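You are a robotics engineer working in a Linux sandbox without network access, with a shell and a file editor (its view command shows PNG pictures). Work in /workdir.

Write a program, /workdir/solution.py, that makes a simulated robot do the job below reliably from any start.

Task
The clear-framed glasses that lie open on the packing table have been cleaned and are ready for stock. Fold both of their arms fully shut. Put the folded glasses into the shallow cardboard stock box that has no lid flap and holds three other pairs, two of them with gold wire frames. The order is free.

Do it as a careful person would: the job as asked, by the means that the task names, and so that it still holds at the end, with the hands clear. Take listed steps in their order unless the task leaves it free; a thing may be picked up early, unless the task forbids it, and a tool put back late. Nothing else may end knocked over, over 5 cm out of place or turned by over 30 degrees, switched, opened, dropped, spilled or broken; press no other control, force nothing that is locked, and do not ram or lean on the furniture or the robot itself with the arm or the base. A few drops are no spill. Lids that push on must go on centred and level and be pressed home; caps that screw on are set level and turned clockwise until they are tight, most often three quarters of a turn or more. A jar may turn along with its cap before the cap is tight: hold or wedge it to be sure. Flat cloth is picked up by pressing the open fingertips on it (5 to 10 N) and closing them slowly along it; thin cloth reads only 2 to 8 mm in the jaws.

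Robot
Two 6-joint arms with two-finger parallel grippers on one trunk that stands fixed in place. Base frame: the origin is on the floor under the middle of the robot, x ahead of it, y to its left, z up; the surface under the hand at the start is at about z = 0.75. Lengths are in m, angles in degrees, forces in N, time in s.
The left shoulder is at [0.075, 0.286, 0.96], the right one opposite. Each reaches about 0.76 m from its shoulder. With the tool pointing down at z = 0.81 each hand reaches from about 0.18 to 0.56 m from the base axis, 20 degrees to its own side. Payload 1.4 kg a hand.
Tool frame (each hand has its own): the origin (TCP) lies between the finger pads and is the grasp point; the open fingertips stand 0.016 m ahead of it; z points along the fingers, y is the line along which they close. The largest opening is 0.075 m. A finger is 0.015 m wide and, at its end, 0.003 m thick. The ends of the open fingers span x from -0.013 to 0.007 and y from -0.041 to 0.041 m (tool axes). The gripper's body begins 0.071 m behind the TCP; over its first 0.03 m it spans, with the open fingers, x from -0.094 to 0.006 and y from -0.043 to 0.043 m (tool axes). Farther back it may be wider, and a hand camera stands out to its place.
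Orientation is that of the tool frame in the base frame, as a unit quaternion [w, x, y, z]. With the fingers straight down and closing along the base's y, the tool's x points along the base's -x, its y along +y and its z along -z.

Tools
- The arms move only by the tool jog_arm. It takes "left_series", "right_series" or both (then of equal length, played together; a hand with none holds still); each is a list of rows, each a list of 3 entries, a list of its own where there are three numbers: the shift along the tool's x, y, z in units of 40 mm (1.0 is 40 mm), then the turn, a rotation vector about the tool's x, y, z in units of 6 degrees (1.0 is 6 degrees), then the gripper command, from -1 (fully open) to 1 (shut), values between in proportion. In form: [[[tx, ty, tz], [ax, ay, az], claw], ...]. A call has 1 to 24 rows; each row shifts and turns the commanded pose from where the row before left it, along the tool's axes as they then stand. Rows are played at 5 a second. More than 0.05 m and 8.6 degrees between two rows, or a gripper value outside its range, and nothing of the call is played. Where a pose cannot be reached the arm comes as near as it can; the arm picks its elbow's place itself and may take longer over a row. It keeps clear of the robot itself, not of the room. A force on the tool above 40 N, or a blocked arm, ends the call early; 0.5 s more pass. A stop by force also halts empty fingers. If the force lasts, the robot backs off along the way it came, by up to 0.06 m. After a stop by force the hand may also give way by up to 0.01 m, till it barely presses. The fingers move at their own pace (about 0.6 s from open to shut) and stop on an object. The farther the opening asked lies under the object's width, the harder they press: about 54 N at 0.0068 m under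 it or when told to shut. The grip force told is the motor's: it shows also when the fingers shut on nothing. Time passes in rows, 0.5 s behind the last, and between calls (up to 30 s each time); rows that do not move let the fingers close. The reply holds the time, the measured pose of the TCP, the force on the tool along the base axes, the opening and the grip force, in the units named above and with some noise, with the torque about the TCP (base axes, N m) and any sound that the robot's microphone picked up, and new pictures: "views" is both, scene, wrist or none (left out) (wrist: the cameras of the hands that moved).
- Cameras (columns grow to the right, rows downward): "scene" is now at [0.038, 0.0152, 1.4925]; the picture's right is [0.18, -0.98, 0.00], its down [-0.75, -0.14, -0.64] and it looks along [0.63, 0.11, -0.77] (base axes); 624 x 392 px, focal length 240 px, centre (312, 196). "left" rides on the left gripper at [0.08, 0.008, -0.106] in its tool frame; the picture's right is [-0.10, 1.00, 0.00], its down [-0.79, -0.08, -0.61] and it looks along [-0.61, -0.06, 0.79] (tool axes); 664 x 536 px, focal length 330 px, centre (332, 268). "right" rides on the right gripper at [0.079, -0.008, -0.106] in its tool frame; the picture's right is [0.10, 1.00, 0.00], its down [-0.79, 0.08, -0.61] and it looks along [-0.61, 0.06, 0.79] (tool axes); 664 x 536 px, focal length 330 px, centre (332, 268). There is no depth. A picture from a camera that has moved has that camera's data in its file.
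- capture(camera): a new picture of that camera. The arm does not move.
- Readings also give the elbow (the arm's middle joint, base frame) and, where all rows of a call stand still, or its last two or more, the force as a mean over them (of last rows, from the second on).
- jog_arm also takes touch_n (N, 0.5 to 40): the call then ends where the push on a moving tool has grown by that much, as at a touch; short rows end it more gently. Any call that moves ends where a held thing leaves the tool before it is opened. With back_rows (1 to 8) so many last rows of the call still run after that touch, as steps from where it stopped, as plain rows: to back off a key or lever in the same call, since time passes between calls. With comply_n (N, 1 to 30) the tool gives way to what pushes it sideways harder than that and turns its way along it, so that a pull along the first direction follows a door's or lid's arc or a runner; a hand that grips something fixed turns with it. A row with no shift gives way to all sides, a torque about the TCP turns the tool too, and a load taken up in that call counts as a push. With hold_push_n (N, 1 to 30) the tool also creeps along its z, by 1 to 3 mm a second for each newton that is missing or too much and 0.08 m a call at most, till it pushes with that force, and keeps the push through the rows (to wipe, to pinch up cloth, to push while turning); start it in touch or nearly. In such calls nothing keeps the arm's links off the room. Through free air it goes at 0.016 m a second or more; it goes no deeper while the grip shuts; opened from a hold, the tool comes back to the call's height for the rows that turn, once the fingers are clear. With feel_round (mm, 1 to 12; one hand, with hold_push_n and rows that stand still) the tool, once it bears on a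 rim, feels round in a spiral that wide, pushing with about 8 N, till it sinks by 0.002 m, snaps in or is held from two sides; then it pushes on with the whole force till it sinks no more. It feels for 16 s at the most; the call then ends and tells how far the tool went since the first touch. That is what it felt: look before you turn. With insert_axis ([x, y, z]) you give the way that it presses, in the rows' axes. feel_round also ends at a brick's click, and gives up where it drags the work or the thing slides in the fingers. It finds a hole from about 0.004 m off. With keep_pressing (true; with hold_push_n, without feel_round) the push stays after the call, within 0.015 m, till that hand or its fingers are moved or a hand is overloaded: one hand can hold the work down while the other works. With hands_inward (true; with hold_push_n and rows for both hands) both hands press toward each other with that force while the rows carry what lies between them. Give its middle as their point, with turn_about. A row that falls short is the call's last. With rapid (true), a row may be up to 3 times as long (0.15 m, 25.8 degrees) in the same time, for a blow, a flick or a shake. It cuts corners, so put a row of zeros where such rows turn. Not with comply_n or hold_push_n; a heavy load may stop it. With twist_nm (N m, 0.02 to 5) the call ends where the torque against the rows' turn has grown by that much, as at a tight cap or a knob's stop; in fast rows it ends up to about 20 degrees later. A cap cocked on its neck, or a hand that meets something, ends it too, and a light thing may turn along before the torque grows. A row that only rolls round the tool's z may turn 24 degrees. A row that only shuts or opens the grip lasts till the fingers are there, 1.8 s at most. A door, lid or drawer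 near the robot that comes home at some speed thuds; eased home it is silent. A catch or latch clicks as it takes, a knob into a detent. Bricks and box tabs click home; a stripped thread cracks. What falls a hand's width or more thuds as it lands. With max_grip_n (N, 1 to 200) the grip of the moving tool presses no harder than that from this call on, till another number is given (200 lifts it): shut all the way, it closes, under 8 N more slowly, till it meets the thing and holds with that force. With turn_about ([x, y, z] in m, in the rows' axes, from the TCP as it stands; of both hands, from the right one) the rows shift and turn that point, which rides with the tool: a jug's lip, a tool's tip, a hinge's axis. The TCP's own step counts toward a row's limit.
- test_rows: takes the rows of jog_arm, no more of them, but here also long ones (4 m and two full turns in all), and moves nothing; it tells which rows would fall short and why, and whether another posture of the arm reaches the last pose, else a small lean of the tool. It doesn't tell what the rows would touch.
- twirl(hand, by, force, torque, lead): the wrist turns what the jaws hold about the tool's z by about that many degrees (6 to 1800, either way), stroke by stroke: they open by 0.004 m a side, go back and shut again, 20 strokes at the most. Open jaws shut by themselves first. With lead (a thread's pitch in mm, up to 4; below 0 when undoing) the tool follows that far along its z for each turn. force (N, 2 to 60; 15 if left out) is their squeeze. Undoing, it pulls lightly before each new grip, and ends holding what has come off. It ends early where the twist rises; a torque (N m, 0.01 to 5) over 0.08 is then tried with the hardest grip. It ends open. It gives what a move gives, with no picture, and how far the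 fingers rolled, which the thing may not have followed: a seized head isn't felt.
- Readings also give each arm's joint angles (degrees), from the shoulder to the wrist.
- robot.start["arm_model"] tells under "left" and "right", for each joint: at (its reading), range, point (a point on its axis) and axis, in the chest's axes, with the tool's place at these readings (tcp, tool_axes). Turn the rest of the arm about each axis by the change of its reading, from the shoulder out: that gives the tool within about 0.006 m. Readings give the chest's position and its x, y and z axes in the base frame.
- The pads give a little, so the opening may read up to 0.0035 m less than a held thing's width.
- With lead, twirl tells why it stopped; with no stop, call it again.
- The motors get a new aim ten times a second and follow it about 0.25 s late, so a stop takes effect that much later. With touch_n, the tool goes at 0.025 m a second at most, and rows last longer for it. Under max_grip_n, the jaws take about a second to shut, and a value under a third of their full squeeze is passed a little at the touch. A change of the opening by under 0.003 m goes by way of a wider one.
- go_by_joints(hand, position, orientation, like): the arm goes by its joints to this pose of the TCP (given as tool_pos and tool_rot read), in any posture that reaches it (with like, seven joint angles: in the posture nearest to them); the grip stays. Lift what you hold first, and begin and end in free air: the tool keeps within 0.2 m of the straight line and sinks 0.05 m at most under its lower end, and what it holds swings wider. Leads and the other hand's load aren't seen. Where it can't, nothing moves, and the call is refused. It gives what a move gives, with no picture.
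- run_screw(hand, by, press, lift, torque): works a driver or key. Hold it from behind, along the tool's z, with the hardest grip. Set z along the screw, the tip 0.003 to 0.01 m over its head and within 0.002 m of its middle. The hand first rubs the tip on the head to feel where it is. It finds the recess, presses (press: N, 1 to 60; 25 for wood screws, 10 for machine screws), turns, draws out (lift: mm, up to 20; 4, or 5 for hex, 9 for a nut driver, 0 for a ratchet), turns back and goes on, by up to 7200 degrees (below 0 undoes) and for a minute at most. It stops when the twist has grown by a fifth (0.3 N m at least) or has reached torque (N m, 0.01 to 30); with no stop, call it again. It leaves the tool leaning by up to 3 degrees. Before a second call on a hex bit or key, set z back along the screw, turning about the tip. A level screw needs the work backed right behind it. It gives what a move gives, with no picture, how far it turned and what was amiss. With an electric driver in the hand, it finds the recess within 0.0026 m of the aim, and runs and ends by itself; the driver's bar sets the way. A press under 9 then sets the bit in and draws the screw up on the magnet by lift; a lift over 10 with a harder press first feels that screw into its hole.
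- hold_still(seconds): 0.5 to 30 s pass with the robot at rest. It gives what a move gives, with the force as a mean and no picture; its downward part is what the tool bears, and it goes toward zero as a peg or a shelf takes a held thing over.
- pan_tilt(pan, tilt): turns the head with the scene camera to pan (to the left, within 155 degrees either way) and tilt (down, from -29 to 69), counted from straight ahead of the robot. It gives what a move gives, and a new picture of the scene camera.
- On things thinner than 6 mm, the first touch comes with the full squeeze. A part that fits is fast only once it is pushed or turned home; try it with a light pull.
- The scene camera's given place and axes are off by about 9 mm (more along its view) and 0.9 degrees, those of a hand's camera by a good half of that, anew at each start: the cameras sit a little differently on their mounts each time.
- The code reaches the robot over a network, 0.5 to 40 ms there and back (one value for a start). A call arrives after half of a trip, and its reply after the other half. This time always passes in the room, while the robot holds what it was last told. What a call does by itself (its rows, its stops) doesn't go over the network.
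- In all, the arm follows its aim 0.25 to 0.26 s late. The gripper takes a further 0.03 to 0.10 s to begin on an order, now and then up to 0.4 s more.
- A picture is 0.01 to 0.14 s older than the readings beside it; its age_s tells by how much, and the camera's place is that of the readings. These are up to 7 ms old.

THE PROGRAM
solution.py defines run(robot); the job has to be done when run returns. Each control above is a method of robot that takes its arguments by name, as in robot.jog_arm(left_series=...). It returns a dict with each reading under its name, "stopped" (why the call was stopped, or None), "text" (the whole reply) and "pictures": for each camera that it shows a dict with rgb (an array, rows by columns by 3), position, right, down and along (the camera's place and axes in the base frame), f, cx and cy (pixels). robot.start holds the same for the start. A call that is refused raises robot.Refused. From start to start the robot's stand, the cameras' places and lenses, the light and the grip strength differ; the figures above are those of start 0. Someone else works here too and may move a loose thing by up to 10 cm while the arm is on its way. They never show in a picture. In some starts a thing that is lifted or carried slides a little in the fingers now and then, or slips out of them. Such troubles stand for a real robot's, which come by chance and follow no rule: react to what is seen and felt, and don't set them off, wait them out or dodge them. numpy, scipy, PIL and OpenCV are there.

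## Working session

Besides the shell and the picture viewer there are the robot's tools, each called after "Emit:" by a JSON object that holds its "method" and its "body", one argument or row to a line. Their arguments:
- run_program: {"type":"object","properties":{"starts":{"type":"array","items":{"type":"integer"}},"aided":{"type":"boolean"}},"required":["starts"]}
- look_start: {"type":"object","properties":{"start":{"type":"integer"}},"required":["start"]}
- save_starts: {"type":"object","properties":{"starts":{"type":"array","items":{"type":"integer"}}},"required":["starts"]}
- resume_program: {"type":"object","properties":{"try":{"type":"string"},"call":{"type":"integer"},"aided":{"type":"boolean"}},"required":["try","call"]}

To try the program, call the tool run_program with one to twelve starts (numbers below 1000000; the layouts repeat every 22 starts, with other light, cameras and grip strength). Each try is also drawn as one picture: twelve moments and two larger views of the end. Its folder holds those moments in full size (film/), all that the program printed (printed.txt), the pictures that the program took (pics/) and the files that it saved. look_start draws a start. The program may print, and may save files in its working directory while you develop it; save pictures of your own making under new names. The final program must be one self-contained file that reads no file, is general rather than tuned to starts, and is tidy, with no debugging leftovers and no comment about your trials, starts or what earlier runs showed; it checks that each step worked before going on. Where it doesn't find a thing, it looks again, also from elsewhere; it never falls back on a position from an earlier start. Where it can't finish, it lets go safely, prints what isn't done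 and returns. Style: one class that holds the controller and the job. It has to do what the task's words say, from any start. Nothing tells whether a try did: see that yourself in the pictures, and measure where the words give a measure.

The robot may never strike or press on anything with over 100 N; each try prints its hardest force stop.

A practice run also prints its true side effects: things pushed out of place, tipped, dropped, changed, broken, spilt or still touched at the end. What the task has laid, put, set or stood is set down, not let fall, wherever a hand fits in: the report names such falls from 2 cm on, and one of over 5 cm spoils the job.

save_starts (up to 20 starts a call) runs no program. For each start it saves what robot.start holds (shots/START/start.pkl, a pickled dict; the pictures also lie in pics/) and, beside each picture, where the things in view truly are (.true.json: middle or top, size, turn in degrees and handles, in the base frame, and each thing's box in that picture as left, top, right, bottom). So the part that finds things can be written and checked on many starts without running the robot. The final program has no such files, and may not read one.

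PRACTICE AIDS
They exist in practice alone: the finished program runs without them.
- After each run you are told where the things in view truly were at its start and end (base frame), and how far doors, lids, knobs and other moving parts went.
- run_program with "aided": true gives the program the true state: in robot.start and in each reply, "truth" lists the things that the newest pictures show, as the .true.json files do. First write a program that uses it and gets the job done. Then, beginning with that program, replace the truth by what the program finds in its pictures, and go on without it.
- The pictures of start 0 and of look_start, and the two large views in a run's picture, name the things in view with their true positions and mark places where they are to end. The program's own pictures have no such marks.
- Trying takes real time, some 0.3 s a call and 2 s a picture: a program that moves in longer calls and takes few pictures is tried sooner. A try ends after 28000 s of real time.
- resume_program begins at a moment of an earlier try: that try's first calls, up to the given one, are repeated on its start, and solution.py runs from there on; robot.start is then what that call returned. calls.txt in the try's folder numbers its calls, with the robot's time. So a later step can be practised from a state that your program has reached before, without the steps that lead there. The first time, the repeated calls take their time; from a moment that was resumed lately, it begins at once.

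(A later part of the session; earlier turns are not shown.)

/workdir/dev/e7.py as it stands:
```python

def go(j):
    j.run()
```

View /workdir/tmp/a.png

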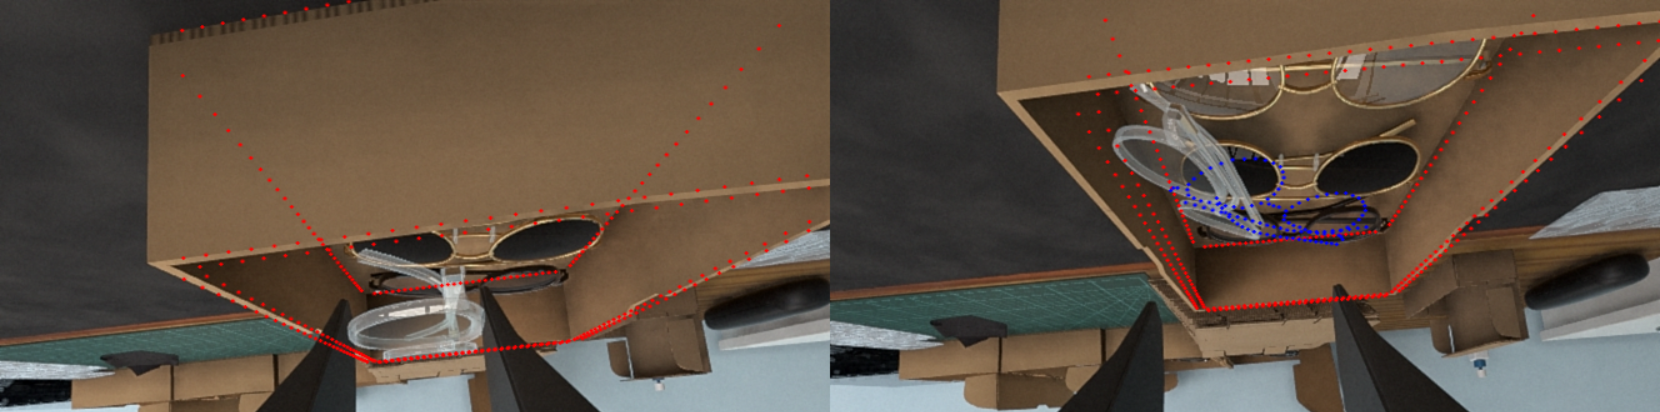

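```bash
cd /workdir && wc -l src/*.py dev/dbg.py dev/e7.py && cat src/a_head.py
```

```text
  152 src/a_head.py
  259 src/b_vision.py
  204 src/c_arms.py
  334 src/d_job.py
   83 dev/dbg.py
    3 dev/e7.py
 1035 total
"""Fold the clear-framed glasses and put them into the open stock box."""
import itertools
from collections import namedtuple

import cv2
import numpy as np
from scipy.ndimage import map_coordinates
from scipy.optimize import least_squares
from scipy.spatial.transform import Rotation

HANDS = ("left", "right")
SIDE_OF = {"left": 1, "right": -1}
TABLE_Z = 0.75
UP = np.array([0.0, 0.0, 1.0])
JAW_SPAN = 0.075
GRIP_FORCE = 15
JOINTS = [0, 1, 3, 4, 5, 6]
JOINT_LAG = np.array([0.18, 0.68, 0.3, 0.15, 0.22, 0.2])    # degrees that a moving joint trails its command
TIP = np.array([0.001, 0.0, 0.016])     # the fingertips in the tool frame
FINGER_EDGE = 0.007                     # tool x of the fingers' straight edge

# Hand cameras: place and axes (right, down, along) in the left tool's frame; the right one is its mirror image.
CAMERA_PLACE = np.array([0.0795, 0.0077, -0.106])
CAMERA_AXES = np.array([[-0.097, 0.995, 0.0], [-0.787, -0.077, -0.612], [-0.609, -0.060, 0.791]])
# The open fingers in the left hand's picture: each apex in the tool frame, and the outline below it in pixels.
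FINGER_APEX = np.array([[0.0065, -0.0391, 0.016], [0.0065, 0.0391, 0.016]])
FINGER_OUTLINE = (
    [(-32, 40), (-24, 30), (-17, 20), (-9.7, 10), (-3.2, 1), (0, 0), (3.4, 1.3), (6.3, 10), (9.2, 20), (10, 30)],
    [(-4.4, 30), (-5.2, 20), (-4.5, 10), (-3.8, 1.3), (0, 0), (2.7, 1), (10.2, 10), (18.7, 20), (27, 30), (37, 40)])

# The glasses' own frame: origin between the hinges, x from the left hinge to the right one,
# y back along the open arms, z along the hinge pins toward the lower edge of the lenses.
HINGE_X = 0.0673
SIDES = np.array([-1, 1])
SHUT = np.array([85.0, 88.0])
RIM = 1e-3 * np.array([
    [59.5, -6.4, 12.7], [56.8, -6.7, 21.9], [51.3, -7.3, 29.5], [43.4, -8.0, 34.1], [34.5, -8.7, 35.7],
    [25.6, -9.2, 34.4], [17.8, -9.6, 29.4], [12.7, -9.7, 21.7], [9.6, -9.8, 12.7], [9.9, -9.8, 2.5],
    [16.4, -9.6, -5.5], [26.1, -9.2, -7.7], [34.5, -8.7, -7.5], [43.1, -8.1, -8.1], [52.7, -7.2, -5.5],
    [58.8, -6.5, 2.6], [59.5, -6.4, 12.7]])
BRIDGE = 1e-3 * np.array([[-6, -10.7, 3.7], [-2, -10.7, 2.8], [2, -10.7, 2.8], [6, -10.7, 3.7]])
END_PIECE = 1e-3 * np.array([[61.5, -6.2, 0.5], [65.5, -5.2, 0.2], [67.0, -2.5, 0]])
TEMPLE = 1e-3 * np.array([[0.5, 6, 0], [0.3, 69, 0], [-0.1, 81, 0.2], [-0.7, 93, 2.7], [-1.1, 105, 8.0],
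                          [-1.4, 117, 16.0], [-1.6, 128, 25.5]])

# The box's own frame: origin on the table under its middle, x along its length.
BOX_HALF = np.array([0.125, 0.083])
BOX_HEIGHT = 0.058
BOX_WALL = 0.006
STOCK_HEIGHT = 0.027                    # the pairs that lie in it reach this high
BERTH = (0.015, 0.031)                  # the glasses go this far from its middle, toward the near end and side

Pose = namedtuple("Pose", "p R")
Camera = namedtuple("Camera", "rgb p R f centre tool opening")
Sighting = namedtuple("Sighting", "pose folds support score")


class Trouble(Exception):
    """A step could not be done."""


def turn(axis, degrees):
    return Rotation.from_rotvec(np.radians(degrees) * np.asarray(axis, float)).as_matrix()


def heading(degrees):
    return np.array([np.cos(np.radians(degrees)), np.sin(np.radians(degrees)), 0.0])


def azimuth(vector):
    return float(np.degrees(np.arctan2(vector[1], vector[0])))


def wrap(degrees):
    return (degrees + 180.0) % 360.0 - 180.0


def rotvec(R):
    return Rotation.from_matrix(R).as_rotvec()


def pointing(yaw, lean=0.0, toward=None):
    """Tool axes with the fingers down and the camera facing `yaw`, then leant so that the tips point `toward`."""
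    toward = yaw if toward is None else toward
    return turn(heading(toward - 90), lean) @ turn(UP, yaw) @ np.diag([-1.0, 1.0, -1.0])


def apply(pose, points):
    return np.asarray(points) @ pose.R.T + pose.p


def compose(a, b):
    return Pose(apply(a, b.p), a.R @ b.R)


def inverse(pose):
    return Pose(-pose.R.T @ pose.p, pose.R.T)


def shifted(pose, by):
    return Pose(pose.p + by, pose.R)


def level(pose):
    """The pose brought down on the table, with only its yaw kept."""
    return Pose(np.r_[pose.p[:2], TABLE_Z], turn(UP, azimuth(pose.R[:, 0])))


def resample(line, count):
    """Evenly spaced points on a polyline, and its direction at each."""
    line = np.asarray(line, float)
    run_ = np.r_[0, np.cumsum(np.linalg.norm(np.diff(line, axis=0), axis=1))]
    at = (np.arange(2 * count + 1) / (2 * count)) * run_[-1]
    dense = np.stack([np.interp(at, run_, column) for column in line.T], axis=1)
    along = dense[2::2] - dense[:-2:2]
    return dense[1::2], along / np.linalg.norm(along, axis=1, keepdims=True)


def project(camera, points):
    local = (np.asarray(points) - camera.p) @ camera.R
    return camera.f * local[..., :2] / np.maximum(local[..., 2:], 0.01) + camera.centre


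def back_project(camera, pixels, height):
    pixels = np.asarray(pixels, float)
    rays = np.concatenate([(pixels - camera.centre) / camera.f, np.ones(pixels.shape[:-1] + (1,))], -1) @ camera.R.T
    return camera.p + rays * (height - camera.p[2]) / np.minimum(rays[..., 2:], -1e-3)


def sample(image, pixels, order=1):
    return map_coordinates(image, [pixels[..., 1], pixels[..., 0]], order=order)


def temple_points(points, side, fold, origin=1.0):
    """Points of an arm of the glasses, folded by so many degrees, in the glasses' frame."""
    return (np.asarray(points) @ turn(UP, fold).T + [origin * HINGE_X, 0, 0]) * [side, 1, 1]


FRONT_POINTS, FRONT_ALONG = (np.vstack(part) for part in zip(
    resample(RIM * [-1, 1, 1], 28), resample(RIM, 28), resample(BRIDGE, 3),
    resample(END_PIECE * [-1, 1, 1], 3), resample(END_PIECE, 3)))
TEMPLE_POINTS, TEMPLE_ALONG = resample(TEMPLE, 24)
PART = np.r_[np.zeros(len(FRONT_POINTS), int), np.ones(24, int), np.full(24, 2)]


def wire(folds):
    """The whole wire model: points and directions."""
    points = [temple_points(TEMPLE_POINTS, side, fold) for side, fold in zip(SIDES, folds)]
    along = [temple_points(TEMPLE_ALONG, side, fold, 0.0) for side, fold in zip(SIDES, folds)]
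    return np.vstack([FRONT_POINTS] + points), np.vstack([FRONT_ALONG] + along)
```

```bash
cd /workdir && cat src/b_vision.py
```

```text
FOLD_CHOICES = np.arange(0.0, 89.0, 2.75)
FOLDED_TEMPLES = np.array([[temple_points(TEMPLE_POINTS[1::2], side, fold) for fold in FOLD_CHOICES] for side in SIDES])


def resting(face, folds):
    """The glasses on the table at zero yaw: standing upside down (face 0), lenses up (1) or lenses down (-1)."""
    if face:
        return Pose(np.array([0, 0, 0.0075 if face > 0 else 0.0125]), turn([0, 1, 0], -4 * (face > 0)) @ turn([1, 0, 0], -85 if face > 0 else 90))
    lean = np.interp(min(folds), (0, 45, 70, 80, 85), (5.8, 7.0, 11.0, 19.0, 30.0))
    return Pose(np.array([0, 0, 0.0095 - 0.00017 * lean]), turn([1, 0, 0], -lean))


def facing(pose):
    """1 if the lenses look up, -1 if down, 0 if the glasses stand."""
    return int(np.round(-0.7 * pose.R[2, 1]))


def visible(camera, points):
    """Which points are in the picture and not behind the fingers that the camera rides on."""
    pixels = project(camera, points)
    inside = ((pixels > 2) & (pixels < np.array(camera.rgb.shape[1::-1]) - 3)).all(axis=-1)
    if camera.tool is None:
        return inside
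    eye, local = apply(inverse(camera.tool), camera.p), apply(inverse(camera.tool), points)
    share = (eye[0] - FINGER_EDGE) / np.maximum(eye[0] - local[..., 0], 1e-6)
    crossing = eye + share[..., None] * (local - eye)
    up, out = TIP[2] - crossing[..., 2], np.abs(crossing[..., 1]) - camera.opening / 2
    return inside & ~((share < 1) & (up > -0.002) & (out < 0.005 + 0.3 * up) & ((out > -0.004) | (up > 0.07)))


def pale_lines(camera, distance):
    """0..1 where something thin is paler than its surroundings, smoothed to peak along its middle."""
    scale = camera.f / distance
    grey = np.log(cv2.GaussianBlur(camera.rgb.min(axis=2).astype(np.float32), (0, 0), 0.6) + 12.0)
    size = 2 * int(round(0.007 * scale)) + 3
    rise = cv2.morphologyEx(grey, cv2.MORPH_TOPHAT, cv2.getStructuringElement(cv2.MORPH_ELLIPSE, (size, size)))
    return cv2.GaussianBlur(np.clip((rise - 0.14) / 0.3, 0, 1), (0, 0), max(0.0013 * scale, 0.5))


def line_evidence(lines, scale):
    """The pale lines made wider, and counted against clutter, for coarse searches."""
    size = 2 * int(round(0.001 * scale + 0.3)) + 1
    wide = cv2.GaussianBlur(cv2.dilate(lines, np.ones((size, size))), (0, 0), max(0.002 * scale, 0.6))
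    return wide - cv2.GaussianBlur(wide, (0, 0), 0.012 * scale)


def grid(centre, half, step):
    offsets = np.arange(-half, half + step / 2, step)
    x, y = np.meshgrid(centre[0] + offsets, centre[1] + offsets)
    return np.stack([x.ravel(), y.ravel(), np.full(x.size, centre[2])], axis=1)


def nudged(pose, change):
    """The pose shifted by the first three numbers and turned by the next three (degrees)."""
    return Pose(pose.p + change[:3], Rotation.from_rotvec(np.radians(change[3:6])).as_matrix() @ pose.R)


def picture_normals(camera, points, along):
    at = project(camera, points)
    tangent = project(camera, points + 1e-3 * along) - at
    return at, tangent[:, ::-1] * [-1, 1] / (np.linalg.norm(tangent, axis=1, keepdims=True) + 1e-9)


def pull(pixels, x, target, normal, usable, noise):
    """Robust steps on the unit-free unknowns x that bring pixels(x) onto their targets along the normals."""
    for _ in range(3):
        now = pixels(x)
        miss = ((now - target) * normal).sum(axis=1)
        slope = np.stack([((pixels(x + 0.01 * e) - now) * normal).sum(axis=1) / 0.01 for e in np.eye(len(x))], axis=1)
        weight = usable / (noise ** 2 + miss ** 2) / 4
        x = x - np.linalg.solve(slope.T @ (weight[:, None] * slope) + np.eye(len(x)), slope.T @ (weight * miss) + x)
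    return x


def fit_glasses(camera, lines, pose, folds, spread, reaches=(7, 5, 3.5, 2.5, 2)):
    """Pull the wire model onto the pale lines. `spread` is the doubt in place (m), axes and folds (degrees)."""
    doubt = np.repeat(spread, (3, 3, 2))
    scale = camera.f / np.linalg.norm(pose.p - camera.p)

    def model(x):
        return nudged(pose, x * doubt), np.clip(folds + (x * doubt)[6:], -5, SHUT + 3)

    def pixels(x):
        moved, angles = model(x)
        return project(camera, apply(moved, wire(angles)[0]))

    x = np.zeros(8)
    for reach in reaches:
        moved, angles = model(x)
        points, along = wire(angles)
        points = apply(moved, points)
        at, normal = picture_normals(camera, points, along @ moved.R.T)
        steps = np.linspace(-1, 1, 41) * max(reach * 1e-3 * scale, 1.5)
        profile = sample(lines, at[:, None] + normal[:, None] * steps[:, None])
        peak = (profile[:, 1:-1] >= profile[:, :-2]) & (profile[:, 1:-1] > profile[:, 2:]) & (profile[:, 1:-1] > 0.3)
        offset = steps[1:-1][np.where(peak, np.abs(steps[1:-1]), np.inf).argmin(axis=1)]
        shown = visible(camera, points)
        close = (np.linalg.norm(at[:, None] - at, axis=2) < 0.0048 * scale) & shown
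        merged = (close & (np.linalg.norm(points[:, None] - points, axis=2) > 0.009)).any(axis=1)
        usable = shown * peak.any(axis=1) * np.where(merged, 0.1, 1.0)
        x = pull(pixels, x, at + normal * offset[:, None], normal, usable, max(0.00025 * reach * scale, 0.4))
    moved, angles = model(x)
    shown = visible(camera, apply(moved, wire(angles)[0]))
    on_line = sample(lines, pixels(x)) > 0.4
    support = [(on_line & shown)[PART == part].sum() / max(shown[PART == part].sum(), least)
               for part, least in enumerate((20, 5, 5))]
    covered = np.unique(np.round(pixels(x)[on_line & shown] / (0.004 * scale)), axis=0)
    return Sighting(moved, angles, np.array(support), len(covered) - 0.5 * (shown & ~on_line).sum())


def match_glasses(camera, trials, folds, spread):
    """The best fit of the glasses from trials of (axes, places); `folds` is what the arms are thought to be at."""
    distance = np.linalg.norm(trials[0][1].mean(axis=0) - camera.p)
    lines = pale_lines(camera, distance)
    wide = line_evidence(lines, camera.f / distance)
    doubt = np.minimum(0.02 * ((FOLD_CHOICES - folds[:, None]) / spread[2]) ** 2, 0.15 if spread[2] > 4 else 9.0)
    found = []
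    for R, places in trials:
        front = sample(wide, project(camera, places[:, None] + FRONT_POINTS[::2] @ R.T), 0).mean(axis=1)
        best = np.argsort(-front)[:50]
        arms = sample(wide, project(camera, places[best, None, None, None] + FOLDED_TEMPLES @ R.T), 0).mean(axis=3)
        score = front[best] + 0.5 * (arms - doubt).max(axis=2).sum(axis=1)
        i = score.argmax()
        found.append((score[i], Pose(places[best[i]], R), FOLD_CHOICES[(arms[i] - doubt).argmax(axis=1)]))
    found.sort(key=lambda entry: -entry[0])
    fits = [fit_glasses(camera, lines, *entry[1:], spread) for entry in found[:4]]
    best = max(fits, key=lambda fit: sample(lines, project(camera, apply(fit.pose, wire(fit.folds)[0]))).mean())
    return fit_glasses(camera, lines, best.pose, best.folds, spread, (3, 2, 2))


def trials_near(camera, pose, slack):
    """Poses within `slack` of this one, sideways and in depth as the camera sees it."""
    ray = (pose.p - camera.p) / np.linalg.norm(pose.p - camera.p)
    shifts = grid(np.zeros(3), slack, 0.002)[:, :2] @ np.linalg.svd(ray[None])[2][1:]
    return [(pose.R, pose.p[None])] + [(turn(ray, roll) @ pose.R, pose.p + depth * ray + shifts)
                                       for depth in (-slack / 2, 0, slack / 2) for roll in (-4, 0, 4)]


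def trials_in_grip(tool, held):
    """Poses that the glasses can take by sliding and turning between the pads."""
    shifts = grid(np.zeros(3), 0.016, 0.002)[:, [0, 2, 1]]
    turned = [compose(Pose(np.zeros(3), turn([0, 1, 0], angle)), held) for angle in range(-30, 31, 3)]
    return [(tool.R @ pose.R, apply(tool, pose.p + shifts)) for pose in turned]


def trials_on_table(rest, places, yaws):
    return [(turn(UP, yaw) @ rest.R, places + rest.p) for yaw in yaws]


def trials_in_box(box):
    """Poses of folded glasses that lie, more or less flat, on the pairs in the box."""
    places = grid(np.zeros(3), 0.07, 0.004)
    places = apply(box, places[np.abs(places[:, 1]) < 0.062] + (STOCK_HEIGHT + 0.008) * UP)
    return [(box.R @ turn(UP, yaw) @ turn([1, 0, 0], roll - 90 * face), places)
            for face in (1, -1) for yaw in range(0, 360, 8) for roll in (-30, -15, 0, 15, 30)]


def box_walls(count=14):
    """For each wall of the box: its outward direction, and points along its foot."""
    for k in range(4):
        out, side = heading(90 * k), heading(90 * k + 90)
        yield out, BOX_HALF[k % 2] * out + np.linspace(-0.9, 0.9, count)[:, None] * BOX_HALF[1 - k % 2] * side


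def box_distance(box, points):
    """How far outside the box's footprint these points lie."""
    return np.linalg.norm(np.maximum(np.abs(apply(inverse(box), points)[..., :2]) - BOX_HALF, 0), axis=-1)


def search_box(camera, places, yaws):
    """Where an outline of the box's size has cardboard inside and none outside, as a lid flap or a neighbour would give."""
    colour = np.log(cv2.GaussianBlur(camera.rgb.astype(np.float32), (0, 0), 1.0) + 10.0)
    cardboard = np.clip((colour[..., 0] - colour[..., 2] - 0.25) / 0.2, 0, 1)
    found = []
    for yaw in yaws:
        R, score = turn(UP, yaw), 0.0
        for out, foot in box_walls(6):
            out, foot = R @ out, places[:, None] + foot @ R.T
            near = ((camera.p - foot) @ out > 0)[..., None]
            edge = np.where(near, foot, foot + BOX_HEIGHT * UP)
            inner, outer = edge + 0.008 * np.where(near, UP, -out), edge + 0.008 * out
            step = sample(cardboard, project(camera, inner), 0) - sample(cardboard, project(camera, outer), 0)
            score = score + (step * visible(camera, outer)).mean(axis=1) / 4
        found += [(score[i], Pose(places[i], R)) for i in np.argsort(-score)[:1]]
    return [pose for _, pose in sorted(found, key=lambda entry: -entry[0])[:3]]


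def fit_box(camera, pose, spread):
    """Pull the box's edges onto steps in brightness: the rim is paler than both its sides, a wall than the table."""
    scale = camera.f / np.linalg.norm(pose.p - camera.p)
    bright = np.log(cv2.GaussianBlur(camera.rgb[..., 0].astype(np.float32), (0, 0), max(0.0006 * scale, 0.5)) + 10.0)
    edges = []
    for out, foot in box_walls():
        edges += [(foot + BOX_HEIGHT * UP, out, -out), (foot + BOX_HEIGHT * UP - BOX_WALL * out, out, out)]
        if (apply(inverse(pose), camera.p) - foot[0]) @ out > 0.01:
            edges.append((foot, out, UP))
    points = np.vstack([line for line, _, _ in edges])
    along = np.vstack([np.tile(np.cross(UP, out), (len(line), 1)) for line, out, _ in edges])
    paler = np.vstack([np.tile(side, (len(line), 1)) for line, _, side in edges])
    doubt, x = np.repeat(spread, 3), np.zeros(6)

    def pixels(x):
        return project(camera, apply(nudged(pose, x * doubt), points))

    for reach in (16, 10, 6, 3, 2):
        moved = nudged(pose, x * doubt)
        at, normal = picture_normals(camera, apply(moved, points), along @ moved.R.T)
        normal *= np.sign(((project(camera, apply(moved, points + 1e-3 * paler)) - at) * normal).sum(axis=1))[:, None]
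        steps = np.linspace(-1, 1, 61) * max(reach * 1e-3 * scale, 1.5)
        spots, half = at[:, None] + normal[:, None] * steps[:, None], max(0.001 * scale, 0.8) * normal[:, None]
        rise = np.minimum(sample(bright, spots + half), sample(bright, spots + 2 * half)) - sample(bright, spots - half)
        best = (rise * (1 - 0.5 * (steps / steps[-1]) ** 2)).argmax(axis=1)
        shown = visible(camera, apply(moved, points))
        usable = shown & (rise[np.arange(len(at)), best] > 0.06)
        x = pull(pixels, x, at + normal * steps[best, None], normal, usable, max(0.0002 * reach * scale, 0.4))
    return nudged(pose, x * doubt), usable.sum() / max(shown.sum(), 50)


def pinching(lean, end=-1):
    """The tool's pose in the glasses' frame when it holds a rim beside the bridge, leaning along the frame."""
    R = pointing(90 + 90 * end, lean)
    return Pose(np.array([0.014 * end, -0.0097, 0.009]) - R @ TIP, R)


def lying(face, end):
    """A frame in the middle of flat-lying glasses: z up, x from the lens at `end` toward the other one."""
    x, z = np.array([-end, 0, 0]), np.array([0, -face, 0])
    return Pose(np.array([0, -0.0087, 0.014]), np.c_[x, np.cross(z, x), z])


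def clasping(lean, end, face):
    """The tool's pose in the glasses' frame when it spans the rim of one lens from above."""
    R = pointing(0, lean)
    corner = [-0.0375, 0, -0.012] if face > 0 else [-0.0365, 0, -0.005]
    return compose(lying(face, end), Pose(corner - R @ [FINGER_EDGE, 0, TIP[2]], R))


def above(grip, face, height):
    """A grip drawn back by `height` on its way in."""
    return shifted(grip, height * np.array([0, -face, 1 - abs(face)]))


def toppler(y, height):
    """The tool's pose, from the table under the glasses, when both fingertips are before the lenses."""
    R = pointing(-90, 20)
    return Pose(np.array([0, y, height]) - R @ [FINGER_EDGE, 0, TIP[2]], R)


def pusher(side, fold):
    """The tool's pose in the glasses' frame when the straight edge of its shut fingers touches an arm from behind."""
    R = pointing(90 - 90 * side, 58, -90)
    return Pose(temple_points([0.0, 0.072, -0.0085], side, fold) - R @ [FINGER_EDGE, 0, TIP[2]], R)


# The glasses while they are folded, from the work spot; and the left tool between pushes, in their frame.
FOLDING = Pose(np.array([0, 0, 0.028]), turn([1, 0, 0], 10))
STANDBY = Pose(np.array([0, 0.17, 0.09]), pointing(-90, 50, -90))
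```

```bash
cd /workdir && cat src/c_arms.py
```

```text
class Job:
    def __init__(self, robot):
        self.robot = robot
        self.reply = robot.start
        self.aim = {hand: self.tool(hand) for hand in HANDS}
        self.opening = {hand: min(self.reply[hand + "_width"], JAW_SPAN) for hand in HANDS}
        self.holder, self.held, self.grip_width, self.safe_place = None, None, 0.0, None
        self.folded = False
        self.table = dict.fromkeys(HANDS, TABLE_Z)
        self.mount = {}
        for hand, mirror in zip(HANDS, (1, -1)):
            flip = np.array([1, mirror, 1])
            axes = (CAMERA_AXES * flip).T * [mirror, 1, 1]
            self.mount[hand] = Pose(CAMERA_PLACE * flip, Rotation.from_matrix(axes).as_matrix())

    # ---------------------------------------------------------------- the arms

    def tool(self, hand):
        w, x, y, z = self.reply[hand + "_tool_rot"]
        return Pose(np.array(self.reply[hand + "_tool_pos"]), Rotation.from_quat([x, y, z, w]).as_matrix())

    def joints(self, hand):
        return np.array(self.reply[hand + "_joint angles"])[JOINTS]

    def shoulder(self, hand):
        """The point of the table plane under the arm's first joint."""
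        return np.r_[self.forward(hand, self.joints(hand))[1][0, :2], TABLE_Z]

    def forward(self, hand, joints):
        """The tool's pose at these joint angles, with each joint's point and axis."""
        arm = self.robot.start["arm_model"][hand]
        link = Pose(np.array(self.robot.start["chest position"]), np.array(self.robot.start["chest axes"]).T)
        points, axes = [], []
        for index, angle in zip(JOINTS, joints):
            point, axis = np.array(arm["point"][index]), np.array(arm["axis"][index])
            points.append(apply(link, point))
            axes.append(link.R @ axis)
            R = turn(axis, angle - arm["at"][index])
            link = compose(link, Pose(point - R @ point, R))
        return compose(link, Pose(np.array(arm["tcp"]), np.array(arm["tool_axes"]).T)), np.array(points), np.array(axes)

    def solve(self, hand, pose, joints=None, margin=3.0):
        """Joint angles that give this pose and keep a margin to the limits, or None."""
        limits = np.array(self.robot.start["arm_model"][hand]["range"])[JOINTS] + [margin, -margin]
        limits[2, 0] = max(limits[2, 0], 19.0 + margin)
        if joints is None:
            joints = np.array(self.robot.start["arm_model"][hand]["at"])[JOINTS] * [0, 1, 1, 0.5, 1, 0]
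        for _ in range(40):
            joints = np.clip(joints, limits[:, 0], limits[:, 1])
            now, points, axes = self.forward(hand, joints)
            miss = np.r_[pose.p - now.p, 0.2 * rotvec(pose.R @ now.R.T)]
            if np.linalg.norm(miss) < 3e-4:
                return joints
            slope = np.vstack([np.cross(axes, now.p - points).T, 0.2 * axes.T])
            step = np.degrees(slope.T @ np.linalg.solve(slope @ slope.T + 1e-4 * np.eye(6), miss))
            joints = joints + step * min(1.0, 20.0 / np.abs(step).max())
        return None

    def bend(self, hand, *poses):
        """The least bend of the elbow among these poses, 0 if one is out of reach. A straight arm is hard to steer."""
        postures = [self.solve(hand, pose) for pose in poses]
        return min(0.0 if joints is None else joints[2] for joints in postures)

    @staticmethod
    def between(start, goal, step):
        spin = rotvec(goal.R @ start.R.T)
        count = int(max(np.linalg.norm(goal.p - start.p) / step, np.degrees(np.linalg.norm(spin)) / min(8, 400 * step))) + 1
        return [Pose(start.p + (goal.p - start.p) * k, Rotation.from_rotvec(spin * k).as_matrix() @ start.R)
                for k in np.arange(1, count + 1) / count]

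    def plan(self, hand, start, waypoints, step):
        """Row-sized poses on straight lines through the waypoints, and the joint angles at each."""
        path, postures = [start], [self.joints(hand)]
        for goal in waypoints:
            path += self.between(path[-1], goal, step)
        for pose in path[1:]:
            postures.append(self.solve(hand, pose, postures[-1], margin=0.0))
            if postures[-1] is None:
                raise Trouble(f"the {hand} hand cannot reach {np.round(pose.p, 3)}")
        return path[1:], postures[1:]

    def swing(self, hand, goal, step=0.035):
        """Row-sized poses of a free move in which all joints turn evenly."""
        start, end = self.solve(hand, self.aim[hand], self.joints(hand), margin=0.0), self.solve(hand, goal)
        if end is None:
            raise Trouble(f"the {hand} hand cannot reach {np.round(goal.p, 3)}")
        start = self.joints(hand) if start is None else start
        path = [self.aim[hand]]
        for share in np.linspace(0, 1, int(np.abs(end - start).max() / 4) + 2)[1:]:
            path += self.between(path[-1], self.forward(hand, start + share * (end - start))[0], step)
        return path[1:]

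    def send(self, paths, **options):
        """Play paths of poses, one per hand. Returns why the arms stopped early, or None."""
        length = max(len(path) for path in paths.values())
        for first in range(0, length, 24):
            series, before = {}, dict(self.aim)
            for hand, path in paths.items():
                rows = series[hand + "_series"] = []
                for index in range(first, min(first + 24, length)):
                    goal = path[min(index, len(path) - 1)]
                    step = compose(inverse(self.aim[hand]), goal)
                    claw = float(np.clip(1 - 2 * self.opening[hand] / JAW_SPAN, -1, 1))
                    rows.append([(step.p / 0.04).tolist(), (np.degrees(rotvec(step.R)) / 6).tolist(), claw])
                    self.aim[hand] = goal
            try:
                self.reply = self.robot.jog_arm(**series, **options)
            except self.robot.Refused as refusal:
                self.aim = before
                return str(refusal)
            if self.reply["stopped"]:
                for hand in paths:
                    self.aim[hand] = self.tool(hand)
                return self.reply["stopped"]
        return None

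    def play(self, paths):
        stopped = self.send(paths)
        if stopped:
            raise Trouble(f"a move was stopped ({stopped})")

    def move(self, hand, *waypoints, step=0.02):
        self.play({hand: self.plan(hand, self.aim[hand], waypoints, step)[0]})

    def lead(self, hand, postures):
        """Command each joint ahead of these postures by as much as its friction holds it back."""
        last = self.joints(hand)
        command = self.solve(hand, self.aim[hand], last, margin=-2.0)
        if command is None or np.abs(command - last).max() > 4 or np.linalg.norm(self.reply[hand + "_force"]) > 28:
            raise Trouble(f"something holds the {hand} hand back")
        ahead, poses = command - last, []
        for joints in postures:
            way = np.sign(joints - last) * (np.abs(joints - last) > 0.12)
            ahead = np.where((way != 0) & (way * ahead < 0.5 * JOINT_LAG), way * JOINT_LAG, ahead)
            poses.append(self.forward(hand, joints + ahead)[0])
            last = joints
        self.move(hand, *poses, step=0.04)

    def guide(self, hand, *waypoints, step=0.01, tolerance=0.0018):
        """An exact move, in short stretches, and then corrections by the least turn of the joints."""
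        goal, postures = waypoints[-1], self.plan(hand, self.tool(hand), waypoints, step)[1]
        for first in range(0, len(postures), 3):
            self.lead(hand, postures[first:first + 3])
        for attempt in range(8):
            now = self.tool(hand)
            if np.linalg.norm(goal.p - now.p) < tolerance + 0.0002 * attempt:
                return
            _, points, axes = self.forward(hand, self.joints(hand))
            slope = np.vstack([np.cross(axes, now.p - points).T, 0.1 * axes.T])
            miss = np.r_[goal.p - now.p, 0.1 * rotvec(goal.R @ now.R.T)]
            change = np.linalg.solve(slope.T @ slope + 1e-3 * np.eye(6), slope.T @ miss)
            self.lead(hand, [self.joints(hand) + np.degrees(change)])
        if np.linalg.norm(goal.p - self.tool(hand).p) > tolerance + 0.006:
            raise Trouble(f"the {hand} hand does not get to its place")

    def jaws(self, hand, opening, force=200):
        self.opening[hand] = opening
        self.send({hand: [self.aim[hand]]}, max_grip_n=force)
        return self.reply[hand + "_width"]

    # ---------------------------------------------------------------- the cameras

    @staticmethod
    def camera(picture, pose=None, tool=None, opening=0.0):
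        pose = pose or Pose(np.array(picture["position"]), np.c_[picture["right"], picture["down"], picture["along"]])
        return Camera(np.asarray(picture["rgb"]), pose.p, pose.R, picture["f"],
                      np.array([picture["cx"], picture["cy"]]) - 0.5, tool, opening)

    def look(self, name):
        self.reply = self.robot.hold_still(seconds=0.5)
        picture = self.robot.capture(camera=name)["pictures"][name]
        if name == "scene":
            return self.camera(picture)
        tool = self.tool(name)
        return self.camera(picture, compose(tool, self.mount[name]), tool, self.reply[name + "_width"])

    def calibrate(self, hand, camera):
        """Correct where the camera sits on the hand from where it shows the open fingertips."""
        mirror = 1 if hand == "left" else -1
        camera = camera._replace(p=self.mount[hand].p, R=self.mount[hand].R)
        colour = np.log(cv2.GaussianBlur(camera.rgb.astype(np.float32), (0, 0), 0.7) + 10.0)
        apexes, found = FINGER_APEX * [1, mirror, 1], []
        for apex, outline in zip(apexes, FINGER_OUTLINE):
            points, along = resample(np.array(outline) * [mirror, 1], 40)
            normal = 1.5 * along[:, ::-1] * [-1, 1]
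            best = project(camera, apex)
            for half, step in ((32, 1.0), (1.5, 0.25)):
                spots = grid([*best, 0], half, step)[:, None, :2] + points
                edge = np.linalg.norm([sample(plane, spots + normal) - sample(plane, spots - normal)
                                       for plane in colour.transpose(2, 0, 1)], axis=0)
                score = np.sqrt(edge).mean(axis=1)
                best = (spots - points)[score.argmax(), 0]
            if (edge[score.argmax()] > 0.15).mean() < 0.7:
                return False
            found.append(best)

        def mounted(x):
            return camera._replace(p=camera.p + 1e-3 * x[:3], R=camera.R @ turn(UP, x[3]))

        fit = least_squares(lambda x: (project(mounted(x), apexes) - found).ravel(), np.zeros(4)).x
        if np.linalg.norm(fit[:3]) > 18 or abs(fit[3]) > 3:
            return False
        self.mount[hand] = Pose(mounted(fit).p, mounted(fit).R)
        return True
```

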